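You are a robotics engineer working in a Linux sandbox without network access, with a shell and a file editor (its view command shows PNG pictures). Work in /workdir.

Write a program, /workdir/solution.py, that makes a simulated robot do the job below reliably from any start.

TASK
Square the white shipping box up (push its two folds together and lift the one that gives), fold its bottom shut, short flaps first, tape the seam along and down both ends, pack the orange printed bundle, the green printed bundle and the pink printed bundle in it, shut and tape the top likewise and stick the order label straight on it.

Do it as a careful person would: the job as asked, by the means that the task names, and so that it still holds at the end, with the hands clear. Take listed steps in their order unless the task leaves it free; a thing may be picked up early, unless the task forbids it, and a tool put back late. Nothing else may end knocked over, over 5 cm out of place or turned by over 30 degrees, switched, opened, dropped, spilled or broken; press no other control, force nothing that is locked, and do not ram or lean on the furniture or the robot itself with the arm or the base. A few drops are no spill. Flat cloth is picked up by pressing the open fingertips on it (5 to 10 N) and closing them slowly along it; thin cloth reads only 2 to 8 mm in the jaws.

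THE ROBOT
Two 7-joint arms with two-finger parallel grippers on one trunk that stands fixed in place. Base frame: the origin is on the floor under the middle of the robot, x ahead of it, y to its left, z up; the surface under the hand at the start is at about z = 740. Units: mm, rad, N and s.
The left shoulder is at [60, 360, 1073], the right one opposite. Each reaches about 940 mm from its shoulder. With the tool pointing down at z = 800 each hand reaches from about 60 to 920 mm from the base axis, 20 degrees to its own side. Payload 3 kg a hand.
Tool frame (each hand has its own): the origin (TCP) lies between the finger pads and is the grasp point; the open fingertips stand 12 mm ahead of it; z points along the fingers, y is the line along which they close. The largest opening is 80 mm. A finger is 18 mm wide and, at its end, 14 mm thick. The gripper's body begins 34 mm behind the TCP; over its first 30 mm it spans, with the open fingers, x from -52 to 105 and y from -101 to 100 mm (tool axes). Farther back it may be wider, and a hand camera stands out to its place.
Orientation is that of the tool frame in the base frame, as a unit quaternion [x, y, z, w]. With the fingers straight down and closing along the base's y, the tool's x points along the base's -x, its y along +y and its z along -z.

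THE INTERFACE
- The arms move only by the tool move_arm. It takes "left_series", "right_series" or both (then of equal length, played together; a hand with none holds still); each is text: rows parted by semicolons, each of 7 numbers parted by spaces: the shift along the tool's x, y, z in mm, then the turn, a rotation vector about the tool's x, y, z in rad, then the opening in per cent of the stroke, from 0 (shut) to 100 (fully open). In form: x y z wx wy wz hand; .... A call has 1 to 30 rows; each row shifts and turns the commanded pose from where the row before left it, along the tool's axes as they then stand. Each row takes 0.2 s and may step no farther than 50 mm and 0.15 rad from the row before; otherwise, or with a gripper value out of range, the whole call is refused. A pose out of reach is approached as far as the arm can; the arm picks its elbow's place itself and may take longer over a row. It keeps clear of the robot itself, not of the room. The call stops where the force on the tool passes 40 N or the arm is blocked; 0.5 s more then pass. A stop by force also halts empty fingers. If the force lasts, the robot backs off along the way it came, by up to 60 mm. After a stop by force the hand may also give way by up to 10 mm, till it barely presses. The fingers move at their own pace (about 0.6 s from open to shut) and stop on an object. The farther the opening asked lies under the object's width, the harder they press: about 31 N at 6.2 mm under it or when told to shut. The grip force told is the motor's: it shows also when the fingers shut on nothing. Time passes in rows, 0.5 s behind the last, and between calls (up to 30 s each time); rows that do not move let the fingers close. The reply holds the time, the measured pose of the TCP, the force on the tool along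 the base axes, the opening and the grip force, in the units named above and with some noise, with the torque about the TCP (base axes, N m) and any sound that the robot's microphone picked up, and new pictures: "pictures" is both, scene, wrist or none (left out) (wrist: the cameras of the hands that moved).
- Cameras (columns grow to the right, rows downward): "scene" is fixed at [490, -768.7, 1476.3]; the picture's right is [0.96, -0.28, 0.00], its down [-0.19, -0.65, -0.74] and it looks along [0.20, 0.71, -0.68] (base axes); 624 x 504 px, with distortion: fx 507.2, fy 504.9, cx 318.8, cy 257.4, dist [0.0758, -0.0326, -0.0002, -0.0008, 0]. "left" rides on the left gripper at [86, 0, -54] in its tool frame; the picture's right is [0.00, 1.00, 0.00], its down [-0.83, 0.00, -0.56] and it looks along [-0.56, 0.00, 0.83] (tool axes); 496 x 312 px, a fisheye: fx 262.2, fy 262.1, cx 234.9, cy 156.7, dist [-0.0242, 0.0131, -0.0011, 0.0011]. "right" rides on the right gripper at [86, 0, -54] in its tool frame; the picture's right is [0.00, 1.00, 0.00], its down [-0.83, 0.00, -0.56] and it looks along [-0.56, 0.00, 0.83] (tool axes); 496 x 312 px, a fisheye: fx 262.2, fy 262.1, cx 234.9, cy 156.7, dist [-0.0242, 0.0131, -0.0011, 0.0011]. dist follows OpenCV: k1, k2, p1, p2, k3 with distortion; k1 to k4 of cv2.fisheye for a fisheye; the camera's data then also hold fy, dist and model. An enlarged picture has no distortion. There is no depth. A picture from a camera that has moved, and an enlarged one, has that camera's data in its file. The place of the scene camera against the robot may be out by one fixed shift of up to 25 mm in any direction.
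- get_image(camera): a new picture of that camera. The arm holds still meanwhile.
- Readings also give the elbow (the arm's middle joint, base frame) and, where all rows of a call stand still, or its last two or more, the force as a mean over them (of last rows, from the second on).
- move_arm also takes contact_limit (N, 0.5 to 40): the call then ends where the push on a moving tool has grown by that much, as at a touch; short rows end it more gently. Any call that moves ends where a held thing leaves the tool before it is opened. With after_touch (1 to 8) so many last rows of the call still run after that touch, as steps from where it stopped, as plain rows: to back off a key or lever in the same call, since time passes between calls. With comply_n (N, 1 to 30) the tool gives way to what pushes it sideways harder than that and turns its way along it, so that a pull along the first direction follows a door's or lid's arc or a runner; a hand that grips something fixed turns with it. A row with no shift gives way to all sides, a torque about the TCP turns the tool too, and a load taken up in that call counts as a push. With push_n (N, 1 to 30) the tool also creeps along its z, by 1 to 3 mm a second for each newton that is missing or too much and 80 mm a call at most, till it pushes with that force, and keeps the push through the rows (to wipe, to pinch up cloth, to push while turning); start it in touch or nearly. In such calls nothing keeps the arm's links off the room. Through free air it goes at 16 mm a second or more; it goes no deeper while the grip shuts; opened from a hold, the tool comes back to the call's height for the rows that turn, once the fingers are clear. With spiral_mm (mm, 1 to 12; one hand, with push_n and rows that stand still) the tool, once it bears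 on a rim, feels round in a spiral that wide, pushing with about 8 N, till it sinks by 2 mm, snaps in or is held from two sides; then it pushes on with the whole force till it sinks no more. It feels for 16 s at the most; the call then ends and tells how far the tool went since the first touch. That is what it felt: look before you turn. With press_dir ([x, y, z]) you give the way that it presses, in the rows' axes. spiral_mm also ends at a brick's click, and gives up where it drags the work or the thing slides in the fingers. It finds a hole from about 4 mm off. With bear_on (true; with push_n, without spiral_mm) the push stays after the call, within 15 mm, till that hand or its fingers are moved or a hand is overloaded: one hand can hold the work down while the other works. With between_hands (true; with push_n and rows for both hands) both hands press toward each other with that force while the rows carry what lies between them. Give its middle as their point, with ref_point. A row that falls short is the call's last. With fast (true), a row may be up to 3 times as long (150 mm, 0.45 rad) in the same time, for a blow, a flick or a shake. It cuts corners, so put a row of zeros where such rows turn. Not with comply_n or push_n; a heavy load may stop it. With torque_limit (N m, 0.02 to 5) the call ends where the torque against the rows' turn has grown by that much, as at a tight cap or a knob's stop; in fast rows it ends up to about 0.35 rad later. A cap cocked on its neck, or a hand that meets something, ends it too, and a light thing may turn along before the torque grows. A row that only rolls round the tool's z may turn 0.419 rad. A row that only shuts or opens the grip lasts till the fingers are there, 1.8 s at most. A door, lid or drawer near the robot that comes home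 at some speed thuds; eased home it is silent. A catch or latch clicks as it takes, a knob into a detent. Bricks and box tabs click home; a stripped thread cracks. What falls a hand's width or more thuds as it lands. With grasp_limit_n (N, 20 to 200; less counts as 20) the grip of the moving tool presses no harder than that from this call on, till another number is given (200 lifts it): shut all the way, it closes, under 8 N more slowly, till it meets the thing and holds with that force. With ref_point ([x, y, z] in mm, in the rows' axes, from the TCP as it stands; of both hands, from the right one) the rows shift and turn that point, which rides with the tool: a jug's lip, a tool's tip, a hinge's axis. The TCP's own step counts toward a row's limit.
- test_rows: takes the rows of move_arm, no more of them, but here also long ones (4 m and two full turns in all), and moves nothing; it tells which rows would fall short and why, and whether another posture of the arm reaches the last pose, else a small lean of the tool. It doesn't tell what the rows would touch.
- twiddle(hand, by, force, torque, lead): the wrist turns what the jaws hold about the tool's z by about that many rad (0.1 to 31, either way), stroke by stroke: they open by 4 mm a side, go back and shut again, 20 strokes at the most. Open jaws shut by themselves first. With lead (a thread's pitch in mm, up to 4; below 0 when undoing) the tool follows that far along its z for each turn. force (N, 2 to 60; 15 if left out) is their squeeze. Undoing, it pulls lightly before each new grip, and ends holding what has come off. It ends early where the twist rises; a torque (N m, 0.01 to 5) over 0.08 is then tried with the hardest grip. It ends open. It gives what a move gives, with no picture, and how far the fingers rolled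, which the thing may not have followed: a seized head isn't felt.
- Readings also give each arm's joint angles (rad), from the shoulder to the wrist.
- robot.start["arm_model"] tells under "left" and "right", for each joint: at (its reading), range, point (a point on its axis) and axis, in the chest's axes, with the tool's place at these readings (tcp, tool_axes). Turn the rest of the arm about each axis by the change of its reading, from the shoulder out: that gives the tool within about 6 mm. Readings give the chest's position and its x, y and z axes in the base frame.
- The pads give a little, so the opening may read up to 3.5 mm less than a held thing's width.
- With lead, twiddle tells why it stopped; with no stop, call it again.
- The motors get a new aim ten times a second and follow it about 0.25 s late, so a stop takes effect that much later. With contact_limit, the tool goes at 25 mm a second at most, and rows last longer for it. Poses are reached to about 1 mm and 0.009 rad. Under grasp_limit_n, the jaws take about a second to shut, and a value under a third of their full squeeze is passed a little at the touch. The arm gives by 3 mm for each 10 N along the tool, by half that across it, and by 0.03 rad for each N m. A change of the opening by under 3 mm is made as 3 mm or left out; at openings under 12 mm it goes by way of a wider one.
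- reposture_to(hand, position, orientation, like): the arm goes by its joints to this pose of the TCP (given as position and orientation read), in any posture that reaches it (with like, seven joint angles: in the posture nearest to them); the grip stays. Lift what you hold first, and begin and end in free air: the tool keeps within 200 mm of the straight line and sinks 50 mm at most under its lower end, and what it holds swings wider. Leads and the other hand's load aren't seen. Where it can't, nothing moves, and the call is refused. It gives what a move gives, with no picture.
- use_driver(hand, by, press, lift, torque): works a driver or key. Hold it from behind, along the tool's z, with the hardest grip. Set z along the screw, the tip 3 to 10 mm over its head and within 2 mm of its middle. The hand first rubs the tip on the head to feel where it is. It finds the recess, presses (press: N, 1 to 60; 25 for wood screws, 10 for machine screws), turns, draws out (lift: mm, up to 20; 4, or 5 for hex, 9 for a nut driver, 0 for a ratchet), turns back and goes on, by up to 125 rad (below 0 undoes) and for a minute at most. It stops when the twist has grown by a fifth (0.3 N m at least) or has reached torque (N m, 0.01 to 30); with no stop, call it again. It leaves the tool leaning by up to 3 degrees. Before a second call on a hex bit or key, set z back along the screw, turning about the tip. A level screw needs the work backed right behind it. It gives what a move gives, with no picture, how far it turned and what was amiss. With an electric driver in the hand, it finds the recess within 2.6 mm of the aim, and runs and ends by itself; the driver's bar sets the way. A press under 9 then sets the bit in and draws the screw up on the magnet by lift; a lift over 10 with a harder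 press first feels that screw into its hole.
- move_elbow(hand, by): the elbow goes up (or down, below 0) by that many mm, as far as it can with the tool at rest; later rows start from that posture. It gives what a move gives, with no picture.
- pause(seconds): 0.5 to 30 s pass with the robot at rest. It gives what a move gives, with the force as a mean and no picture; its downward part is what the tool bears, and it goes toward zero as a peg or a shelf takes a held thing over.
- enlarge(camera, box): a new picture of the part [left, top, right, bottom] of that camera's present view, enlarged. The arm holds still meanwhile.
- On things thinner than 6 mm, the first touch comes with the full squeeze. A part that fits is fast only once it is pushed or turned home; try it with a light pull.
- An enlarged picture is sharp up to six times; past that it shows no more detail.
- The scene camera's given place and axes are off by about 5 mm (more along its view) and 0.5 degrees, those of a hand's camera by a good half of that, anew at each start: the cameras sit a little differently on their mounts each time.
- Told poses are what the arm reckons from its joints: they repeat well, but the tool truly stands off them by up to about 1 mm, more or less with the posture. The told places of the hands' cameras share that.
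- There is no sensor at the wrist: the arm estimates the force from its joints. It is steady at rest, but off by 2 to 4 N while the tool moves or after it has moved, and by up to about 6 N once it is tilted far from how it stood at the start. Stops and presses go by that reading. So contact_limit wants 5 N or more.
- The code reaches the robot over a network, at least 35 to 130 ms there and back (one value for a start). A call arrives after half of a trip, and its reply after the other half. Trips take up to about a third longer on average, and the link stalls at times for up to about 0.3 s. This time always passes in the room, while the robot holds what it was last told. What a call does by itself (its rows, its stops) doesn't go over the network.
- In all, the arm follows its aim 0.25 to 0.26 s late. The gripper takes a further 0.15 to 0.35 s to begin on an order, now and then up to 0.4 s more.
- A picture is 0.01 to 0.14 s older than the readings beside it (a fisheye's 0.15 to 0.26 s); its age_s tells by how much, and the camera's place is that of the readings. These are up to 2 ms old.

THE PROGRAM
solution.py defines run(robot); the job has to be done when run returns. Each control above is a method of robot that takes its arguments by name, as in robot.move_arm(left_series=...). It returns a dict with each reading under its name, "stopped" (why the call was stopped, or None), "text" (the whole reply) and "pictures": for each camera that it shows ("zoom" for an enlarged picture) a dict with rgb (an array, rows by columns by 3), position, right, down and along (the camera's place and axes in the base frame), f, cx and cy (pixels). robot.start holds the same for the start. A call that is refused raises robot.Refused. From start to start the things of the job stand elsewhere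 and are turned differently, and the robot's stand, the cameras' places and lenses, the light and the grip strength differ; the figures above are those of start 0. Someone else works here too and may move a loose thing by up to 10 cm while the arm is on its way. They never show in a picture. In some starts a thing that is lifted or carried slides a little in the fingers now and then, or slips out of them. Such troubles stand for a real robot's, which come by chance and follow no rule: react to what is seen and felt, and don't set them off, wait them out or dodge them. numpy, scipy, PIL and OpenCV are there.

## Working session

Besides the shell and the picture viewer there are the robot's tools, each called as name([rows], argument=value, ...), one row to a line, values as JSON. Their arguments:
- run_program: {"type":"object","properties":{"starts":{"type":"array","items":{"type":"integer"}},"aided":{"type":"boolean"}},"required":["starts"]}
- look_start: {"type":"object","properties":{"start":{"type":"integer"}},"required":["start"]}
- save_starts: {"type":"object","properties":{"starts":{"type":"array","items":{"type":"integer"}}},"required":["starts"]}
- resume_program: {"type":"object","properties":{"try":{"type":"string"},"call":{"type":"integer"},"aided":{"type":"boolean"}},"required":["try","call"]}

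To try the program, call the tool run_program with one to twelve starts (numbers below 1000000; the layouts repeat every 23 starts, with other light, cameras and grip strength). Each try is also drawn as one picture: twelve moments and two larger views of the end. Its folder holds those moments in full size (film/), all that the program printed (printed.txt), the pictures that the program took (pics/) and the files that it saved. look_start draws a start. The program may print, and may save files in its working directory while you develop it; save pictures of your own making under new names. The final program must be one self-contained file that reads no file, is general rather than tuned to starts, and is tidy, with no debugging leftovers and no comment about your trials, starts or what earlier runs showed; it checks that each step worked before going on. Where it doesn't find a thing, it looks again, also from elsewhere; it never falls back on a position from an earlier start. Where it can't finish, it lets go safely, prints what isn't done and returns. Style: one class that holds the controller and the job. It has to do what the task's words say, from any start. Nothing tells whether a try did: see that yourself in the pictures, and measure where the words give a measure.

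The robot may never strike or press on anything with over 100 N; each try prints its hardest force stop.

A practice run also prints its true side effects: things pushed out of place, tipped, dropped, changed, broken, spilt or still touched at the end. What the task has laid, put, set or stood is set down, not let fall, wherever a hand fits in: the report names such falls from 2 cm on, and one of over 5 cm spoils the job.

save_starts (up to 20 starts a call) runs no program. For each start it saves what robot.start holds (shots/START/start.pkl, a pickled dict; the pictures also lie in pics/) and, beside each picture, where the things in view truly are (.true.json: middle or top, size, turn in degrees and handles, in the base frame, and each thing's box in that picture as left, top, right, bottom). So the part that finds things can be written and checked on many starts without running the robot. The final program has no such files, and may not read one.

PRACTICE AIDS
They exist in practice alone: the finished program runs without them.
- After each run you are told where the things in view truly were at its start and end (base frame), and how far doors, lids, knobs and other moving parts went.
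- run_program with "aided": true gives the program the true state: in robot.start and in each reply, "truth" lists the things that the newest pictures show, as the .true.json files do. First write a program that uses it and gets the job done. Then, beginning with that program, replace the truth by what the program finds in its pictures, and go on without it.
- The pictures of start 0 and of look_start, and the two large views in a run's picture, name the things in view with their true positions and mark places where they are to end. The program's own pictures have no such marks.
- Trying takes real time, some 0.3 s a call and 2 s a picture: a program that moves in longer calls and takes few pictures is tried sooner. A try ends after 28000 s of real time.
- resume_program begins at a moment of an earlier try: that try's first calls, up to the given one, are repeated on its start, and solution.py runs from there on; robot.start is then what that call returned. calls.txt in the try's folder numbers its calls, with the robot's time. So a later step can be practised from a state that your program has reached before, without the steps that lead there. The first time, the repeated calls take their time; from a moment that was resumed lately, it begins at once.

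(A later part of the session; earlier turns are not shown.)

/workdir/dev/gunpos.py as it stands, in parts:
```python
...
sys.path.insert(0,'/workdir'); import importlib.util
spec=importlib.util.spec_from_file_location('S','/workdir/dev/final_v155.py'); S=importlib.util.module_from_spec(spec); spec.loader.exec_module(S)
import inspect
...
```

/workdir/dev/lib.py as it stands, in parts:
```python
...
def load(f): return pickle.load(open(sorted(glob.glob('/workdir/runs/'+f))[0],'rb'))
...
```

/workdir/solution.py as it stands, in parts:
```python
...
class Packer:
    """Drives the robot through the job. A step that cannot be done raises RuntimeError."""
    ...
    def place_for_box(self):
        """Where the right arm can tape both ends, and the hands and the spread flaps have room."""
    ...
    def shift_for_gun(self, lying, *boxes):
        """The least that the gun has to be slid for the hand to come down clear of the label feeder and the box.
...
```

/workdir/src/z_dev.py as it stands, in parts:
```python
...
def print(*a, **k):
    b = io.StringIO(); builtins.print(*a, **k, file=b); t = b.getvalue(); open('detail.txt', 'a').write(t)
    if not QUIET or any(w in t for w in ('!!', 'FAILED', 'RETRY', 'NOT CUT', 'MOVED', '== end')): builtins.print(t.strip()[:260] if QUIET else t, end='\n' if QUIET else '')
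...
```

```bash
cd /workdir && cat > dev/slides.py <<'EOF'
import pickle, numpy as np, importlib.util
spec=importlib.util.spec_from_file_location('S','/workdir/dev/final_v155.py'); S=importlib.util.module_from_spec(spec); spec.loader.exec_module(S)
L=pickle.load(open('/workdir/dev/layouts.pkl','rb'))
for k,l in L.items():
    p=S.Packer.__new__(S.Packer); p.things=dict(l['things']); p.table_edge=l['edge']; p.gun_place=p.things['gun']; p.gun_taken=False
    p.box=np.array([l['edge']+97,-10,-90.])
    try:
        box=p.place_for_box(); s=p.shift_for_gun('gun',box); print(k,p.things['gun'],p.things['label'],box.round(),s.round(),round(np.linalg.norm(s)))
    except Exception as e: print(k,'ERR',repr(e))
EOF
python3 dev/slides.py; sed -n 1035,1073p solution.py; sed -n 473,494p solution.py
```

```text
0 [ 649. -347.    2.] [ 773. -465.    0.] [655. -30. -12.] [-17.  27.   0.] 32
1 [ 699.4        -426.4          -0.91200174] [ 711. -589.  -10.] [ 655. -110.  -18.] [0. 4. 0.] 4
2 [ 660. -332.    5.] [ 797. -504.   15.] [655. -50. -13.] [0. 0. 0.] 0
3 [ 648. -372.   -1.] [ 691. -555.   23.] [655.  40. -12.] [ 0. 12.  0.] 12
4 [ 708.4        -247.6          -2.48727748] [ 833. -398.   12.] [655.   0. -11.] [ 1. 12.  0.] 12
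5 [ 680. -378.    2.] [ 875. -541.  -20.] [687. -70. -16.] [0. 0. 0.] 0
6 [ 699. -347.    2.] [ 823. -465.    0.] [685. -40. -16.] [-17.  27.   0.] 32
7 [ 713.6        -290.2          15.00657416] [ 897. -426.   -2.] [685. -10. -16.] [0. 0. 0.] 0
8 [ 638. -303.    0.] [ 695. -482.   -5.] [655. -20. -11.] [0. 0. 0.] 0
9 [ 649. -347.    2.] [ 773. -465.    0.] [655. -30. -12.] [-17.  27.   0.] 32
10 [ 687. -270.    5.] [ 756. -412.    9.] [655.  10. -11.] [-2. 20.  0.] 20
11 [ 646. -304.   -6.] [ 731. -485.  -12.] [655. -40. -13.] [0. 0. 0.] 0
12 [ 680. -369.    4.] [ 715. -538.   -8.] [687. -70. -16.] [0. 0. 0.] 0
13 [ 649. -397.    2.] [ 773. -515.    0.] [655. -70. -15.] [-17.  27.   0.] 32
14 [ 699. -397.    2.] [ 823. -515.    0.] [687. -70. -16.] [-17.  27.   0.] 32
15 [ 649. -397.    2.] [ 773. -515.    0.] [655. -70. -15.] [-17.  27.   0.] 32
16 [ 799.         -445.4          -4.39419022] [ 768. -615.   20.] [687. -80. -17.] [ 1. 16.  0.] 16
17 [ 693.4        -409.           12.68511517] [ 785. -551.    5.] [685. -70. -16.] [-2.  8.  0.] 8
18 [ 684.6        -302.           13.51420767] [ 883. -445.  -22.] [687.  10. -17.] [0. 0. 0.] 0
19 [ 707. -351.   -9.] [ 737. -538.    9.] [686. -70. -16.] [0. 0. 0.] 0
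    def place_for_box(self):
        """Where the right arm can tape both ends, and the hands and the spread flaps have room."""
        def cost(spot):
            crowding = (max(0.0, 18.0 - clearance(spot, HALF_LONG, HALF_WIDE, self.things))
                        + max(0.0, 10.0 - clearance(spot, LONG / 2, HALF_WIDE + FLAP, {'gun': gun}))
                        + max(0.0, self.things['gun'][1] + 243.0 - spot[1]))
            return (sum(self.grasp_for(colour, self.things[colour], spot)[0] for colour in COLOURS)
                    + 8 * crowding + abs(spot[1] + 70.0) / 5)

        def turned(x, y):
            arm = [x, y] - SHOULDER['right'][:2]
            return np.array([x, y, bearing(arm) - 41.0 - max(0.0, np.linalg.norm(arm) - 690.0) / 6])

        gun = self.things['gun'] + self.shift_for_gun('gun')
        ahead = np.clip(655.0, self.table_edge + 110.0, self.table_edge + 130.0)
        return min((turned(ahead, aside) for aside in np.arange(-140.0, 41.0, 10.0)), key=cost)

    def carry_box(self):
        """Carry the upturned box by its long flaps to where the rest of the job is done."""
        def carry():
            self.take_long_flaps(90.0)
            self.put_down = self.leave_long_flaps
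            way = np.linspace(self.box, goal, 15)
            self.both(self.on_long_flap, [(spot, 90.0, 984.0, 0.0) for spot in way], step=20.0)
            self.box = goal.copy()
            self.release()

        def arrived():
            self.look_at_box('half shut')
            return np.all(np.abs(self.box - goal) < [12.0, 15.0, 4.0])

        self.go_home()
        for hand in HANDS:
            self.look(hand)
            self.follow_things()
        self.look_at_box('half shut')
        goal = self.place_for_box()
        self.persist(carry, arrived)

    def __init__(self, robot):
        self.robot = robot
        self.reading = dict(robot.start)
        self.aim = {hand: self.pose(hand) for hand in HANDS}
        self.opening = {hand: 100.0 for hand in HANDS}
        self.heard = ''
        self.mounts = {hand: np.zeros(3) for hand in HANDS}
        self.gains = {hand: np.ones(3) for hand in HANDS}
        self.pictures = []
        self.things = {}
        self.seen_as = {}
        self.gun_place = None
        self.gun_taken = False
        self.table_edge = None
        self.box = None
        self.corner = None
        self.state = 'flat'
        self.held = None
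        self.put_down = None

    # ------------------------------------------------------------ controller
```

```bash
cd /workdir && python3 - <<'EOF'
import cv2, glob, numpy as np
sel={'250':['270_l','282_l','288_l','292_l','408_r','412_r','430_r','444_r'],'257':['136_r','187_r','191_r','218_r','282_l','294_l','300_l','304_l'],'258':['217_l','230_l','237_l','241_l'],'256':['228_r','242_r','256_l','263_l']}
ims=[]
for s,ns in sel.items():
    for n in ns:
        f=glob.glob('runs/155_start%s/pics/%s*.png'%(s,n))[0]; im=cv2.resize(cv2.imread(f),(320,201),interpolation=cv2.INTER_AREA); cv2.putText(im,s+' '+n,(4,14),0,.5,(0,255,255),1); ims.append(im)
cv2.imwrite('pics/m.png',np.vstack([np.hstack(ims[i:i+4]) for i in range(0,len(ims),4)]))
EOF
sed -n 1531,1636p solution.py
```

```text
    def faults(self, hand, waypoint, box):
        """By how much a hand that is low over the table exceeds what the arm can do and the room that it has."""
        joint = last_joint(hand, waypoint)
        room = hand_clearance(waypoint, {'box': box, 'label': self.things['label']})
        excesses = [stretch(hand, waypoint) - REACH - 6.0, joint - 105.0, -200.0 - joint, (10.0 - room) / 2]
        return np.maximum(excesses, 0.0).sum()

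    def grasp_for(self, colour, spot, box):
        """Choose how to take a bundle; return cost and faults, the hand, its pose and the bundle's pose in it."""
        others, choices = {name: where for name, where in self.things.items() if name != colour}, []
        for hand, flip, (pitch, roll, off_centre) in product(HANDS, (0.0, 180.0), GRASPS):
            centre, far, _ = axes([*spot[:2], spot[2] + flip], TABLE + 12.0)
            tip, rotation = centre - off_centre * far, turn(far, roll) @ downward(far, pitch, -far)
            place, rotation = reaching(hand, tip - TIP * rotation[:, 2], rotation)
            lift = max(0.0, np.abs(rotation[2, :2]) @ [FINGER_HALF, 42.0] - 9.0)
            grip, lean = (place + lift * Z, rotation), np.degrees(np.arccos(-rotation[2, 2]))
            lying = rotation.T @ frame(np.cross(rotation[:, 1], far), far)
            held = lying @ [off_centre, 0.0, 2.0 - lift] + TIP * Z, lying
            faults = (self.faults(hand, grip, box) + max(0.0, lean - 18.0)
                      + max(0.0, 4.0 - clearance([*tip[:2], spot[2]], FINGER_HALF, 42.0, others)))
            cost = lean + off_centre / 3 + 10 * (hand == 'right') + stretch(hand, grip) / 100 + 5 * faults
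            choices.append((cost, faults, hand, grip, held))
        return min(choices, key=lambda choice: choice[0])

    def drag_for(self, colour):
        """Choose how to slide a bundle to a better place; return the cost, the hand, its waypoint and the shift."""
        spot, choices = self.things[colour], []
        centre, u, _ = axes(spot, TABLE + SECTIONS[0][1])
        others = {'box': self.box, **{name: where for name, where in self.things.items() if name != colour}}
        for (along, heading), distance in product(DRAGS, (50.0, 90.0, 130.0)):
            shift = distance * turn(Z, heading) @ u
            way = [spot + part * shift for part in (0.0, 0.5, 1.0)]
            room = [min(5.0, clearance(on, BUNDLE_LONG / 2, SECTIONS[0][0] / 2, others)) for on in way]
            beyond = way[2][0] + abs(u[0]) * BUNDLE_LONG / 2 - self.table_edge - TABLE_DEEP
            if min(room) < room[0] or way[2][0] < self.table_edge + 60.0 or min(beyond, shift[0]) > 10.0:
                continue
            cost = self.grasp_for(colour, way[2], self.box)[0] + distance / 10
            for hand, camera, lean in product(HANDS, range(0, 360, 90), (0.0, 15.0)):
                point = centre + along * u
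                press = resting(point, Z, reaching(hand, point + TIP * Z, downward(turn(Z, camera) @ u, lean))[1])
                faults = sum(self.faults(hand, shifted(press, part * shift), self.box) for part in (0, 1))
                choices.append((cost + 5 * faults + stretch(hand, press) / 100, hand, press, shift))
        return min(choices, key=lambda choice: choice[0], default=(np.inf,))

    def pick_bundle(self, colour):
        """Lift a bundle off the table, sliding it first to where the hand has room; return the hand that has it."""
        for attempt in range(3):
            self.go_home()
            self.look_at(colour, 1000.0)
            self.follow_things()
            cost, faults, hand, grip, held = self.grasp_for(colour, self.things[colour], self.box)
            drag = self.drag_for(colour) if faults > 3.0 and attempt < 2 else (np.inf,)
            if drag[0] > cost + 10.0:
                break
            self.go_home()
            self.drag(colour, *drag[1:])
        self.go_home(HANDS[hand == 'left'])
        self.travel(960.0, **{hand: (*grip, 70.0)})
        self.move(**{hand: shifted(grip, 110.0 * Z)}, step=30.0, settle=1)
        self.move(**{hand: grip}, step=5.0, settle=1, contact_limit=10)
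        self.grip(0.0, hand)
        if not self.section(hand):
            raise RuntimeError('the %s bundle is not in the fingers' % colour)
        self.held = held[0] + (self.section(hand)[1] - SECTIONS[0][1]) / 2 * held[1][:, 2], held[1]
        self.put_down = partial(self.return_bundle, hand, grip)
        self.move(**{hand: shifted(grip, 30.0 * Z)}, step=8.0)
        self.rise(990.0, hand, step=20.0)
        return hand

    def return_bundle(self, hand, grip):
        """Lay the bundle, if it is still in the hand, where it was taken from."""
        if self.section(hand):
            self.travel(990.0, **{hand: grip}, step=20.0, swing=5.0)
            self.move(**{hand: shifted(grip, 60.0 * Z)}, step=20.0)
            self.move(**{hand: grip}, step=5.0, contact_limit=8, may_stop=True)

    def with_bundle(self, aside, height, roll):
        """The waypoint that has the held bundle's middle over the box, its far end a little down."""
        centre, u, n = axes(self.box, height)
        rotation = turn(u, roll) @ turn(n, 9.0) @ frame(Z, u) @ self.held[1].T
        return centre + aside * n - rotation @ self.held[0], rotation

    def lay_in(self, colour):
        """Lay a bundle in the box; the second one also nudges the first against the wall."""
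        enter, leave, roll = {'orange': (40, 40, 8), 'green': (-16, 13, 0), 'pink': (-40, -40, -8)}[colour]
        hand = self.pick_bundle(colour)
        self.travel(990.0, **{hand: self.with_bundle(enter, 960.0, roll)}, step=20.0, swing=5.0, settle=1)
        self.look_at_held_bundle(hand, colour)
        self.move(**{hand: self.with_bundle(enter, 950.0, roll)}, step=12.0, swing=4.0)
        self.move(**{hand: self.with_bundle(enter, 815.0, roll)}, step=12.0)
        self.move(**{hand: self.with_bundle(enter, 775.0, roll)}, step=4.0, contact_limit=5, may_stop=True)
        if leave != enter:
            nudge = [shifted(self.aim[hand], 3.0 * Z + aside * axes(self.box)[2]) for aside in (0, leave - enter)]
            self.move(**{hand: nudge}, step=3.0, settle=1)
        self.grip(60.0, hand)
        self.held = self.put_down = None
        self.rise(990.0, hand, step=20.0)

    def pack(self, colour):
        faces = {colour} | ({'plain'} - self.faces_in_box())
        self.persist(partial(self.lay_in, colour), partial(self.sees_in_box, faces))
        del self.things[colour]

    # ------------------------------------------------------------ labelling

    @staticmethod
```

View /workdir/pics/m.png

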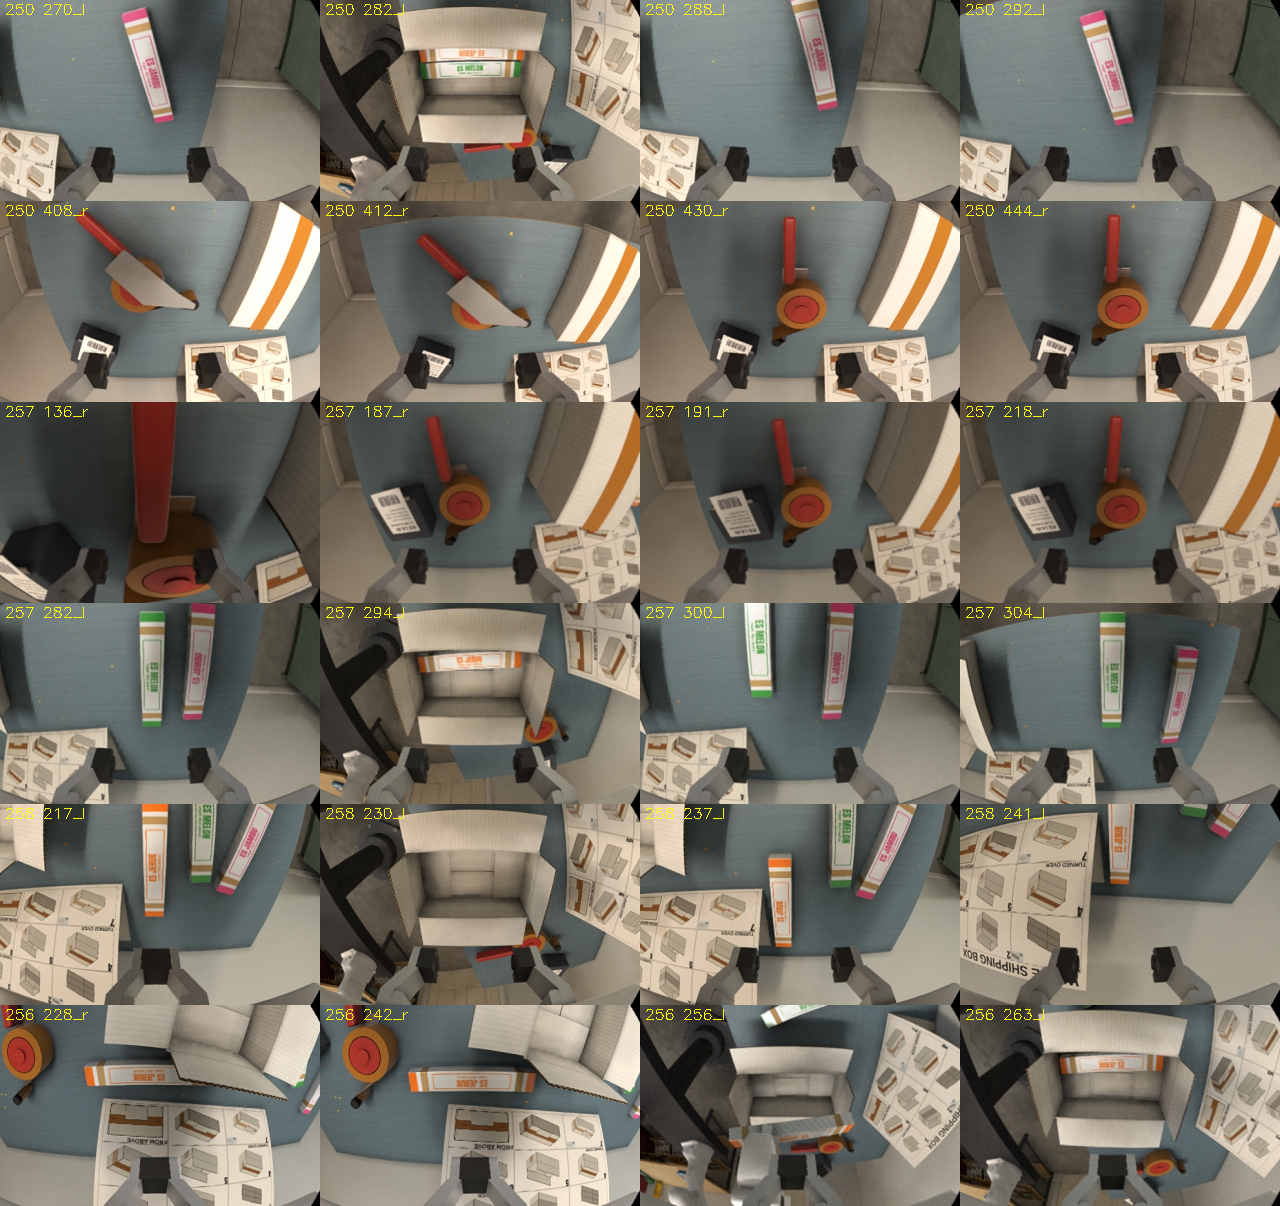

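```bash
cd /workdir && cmp solution.py runs/155_start259/solution.py && cmp solution.py dev/final_v155.py && echo "identical to the tested file" && python3 -m py_compile solution.py && grep -nE "open\(|imread|imwrite|pickle|truth|Probe|TODO|debug" solution.py; grep -n "print(" solution.py; grep -c "^class " solution.py
```

```text
identical to the tested file
1458:            print('Could not put the tape gun back: %s.' % error)
1765:                print('Could not %s: %s.' % (name, error))
1766:                print('Not done:', ', '.join(left for left, _ in steps[index:]) + '.')
1770:        print('The box is packed, taped and labelled.')
1
```

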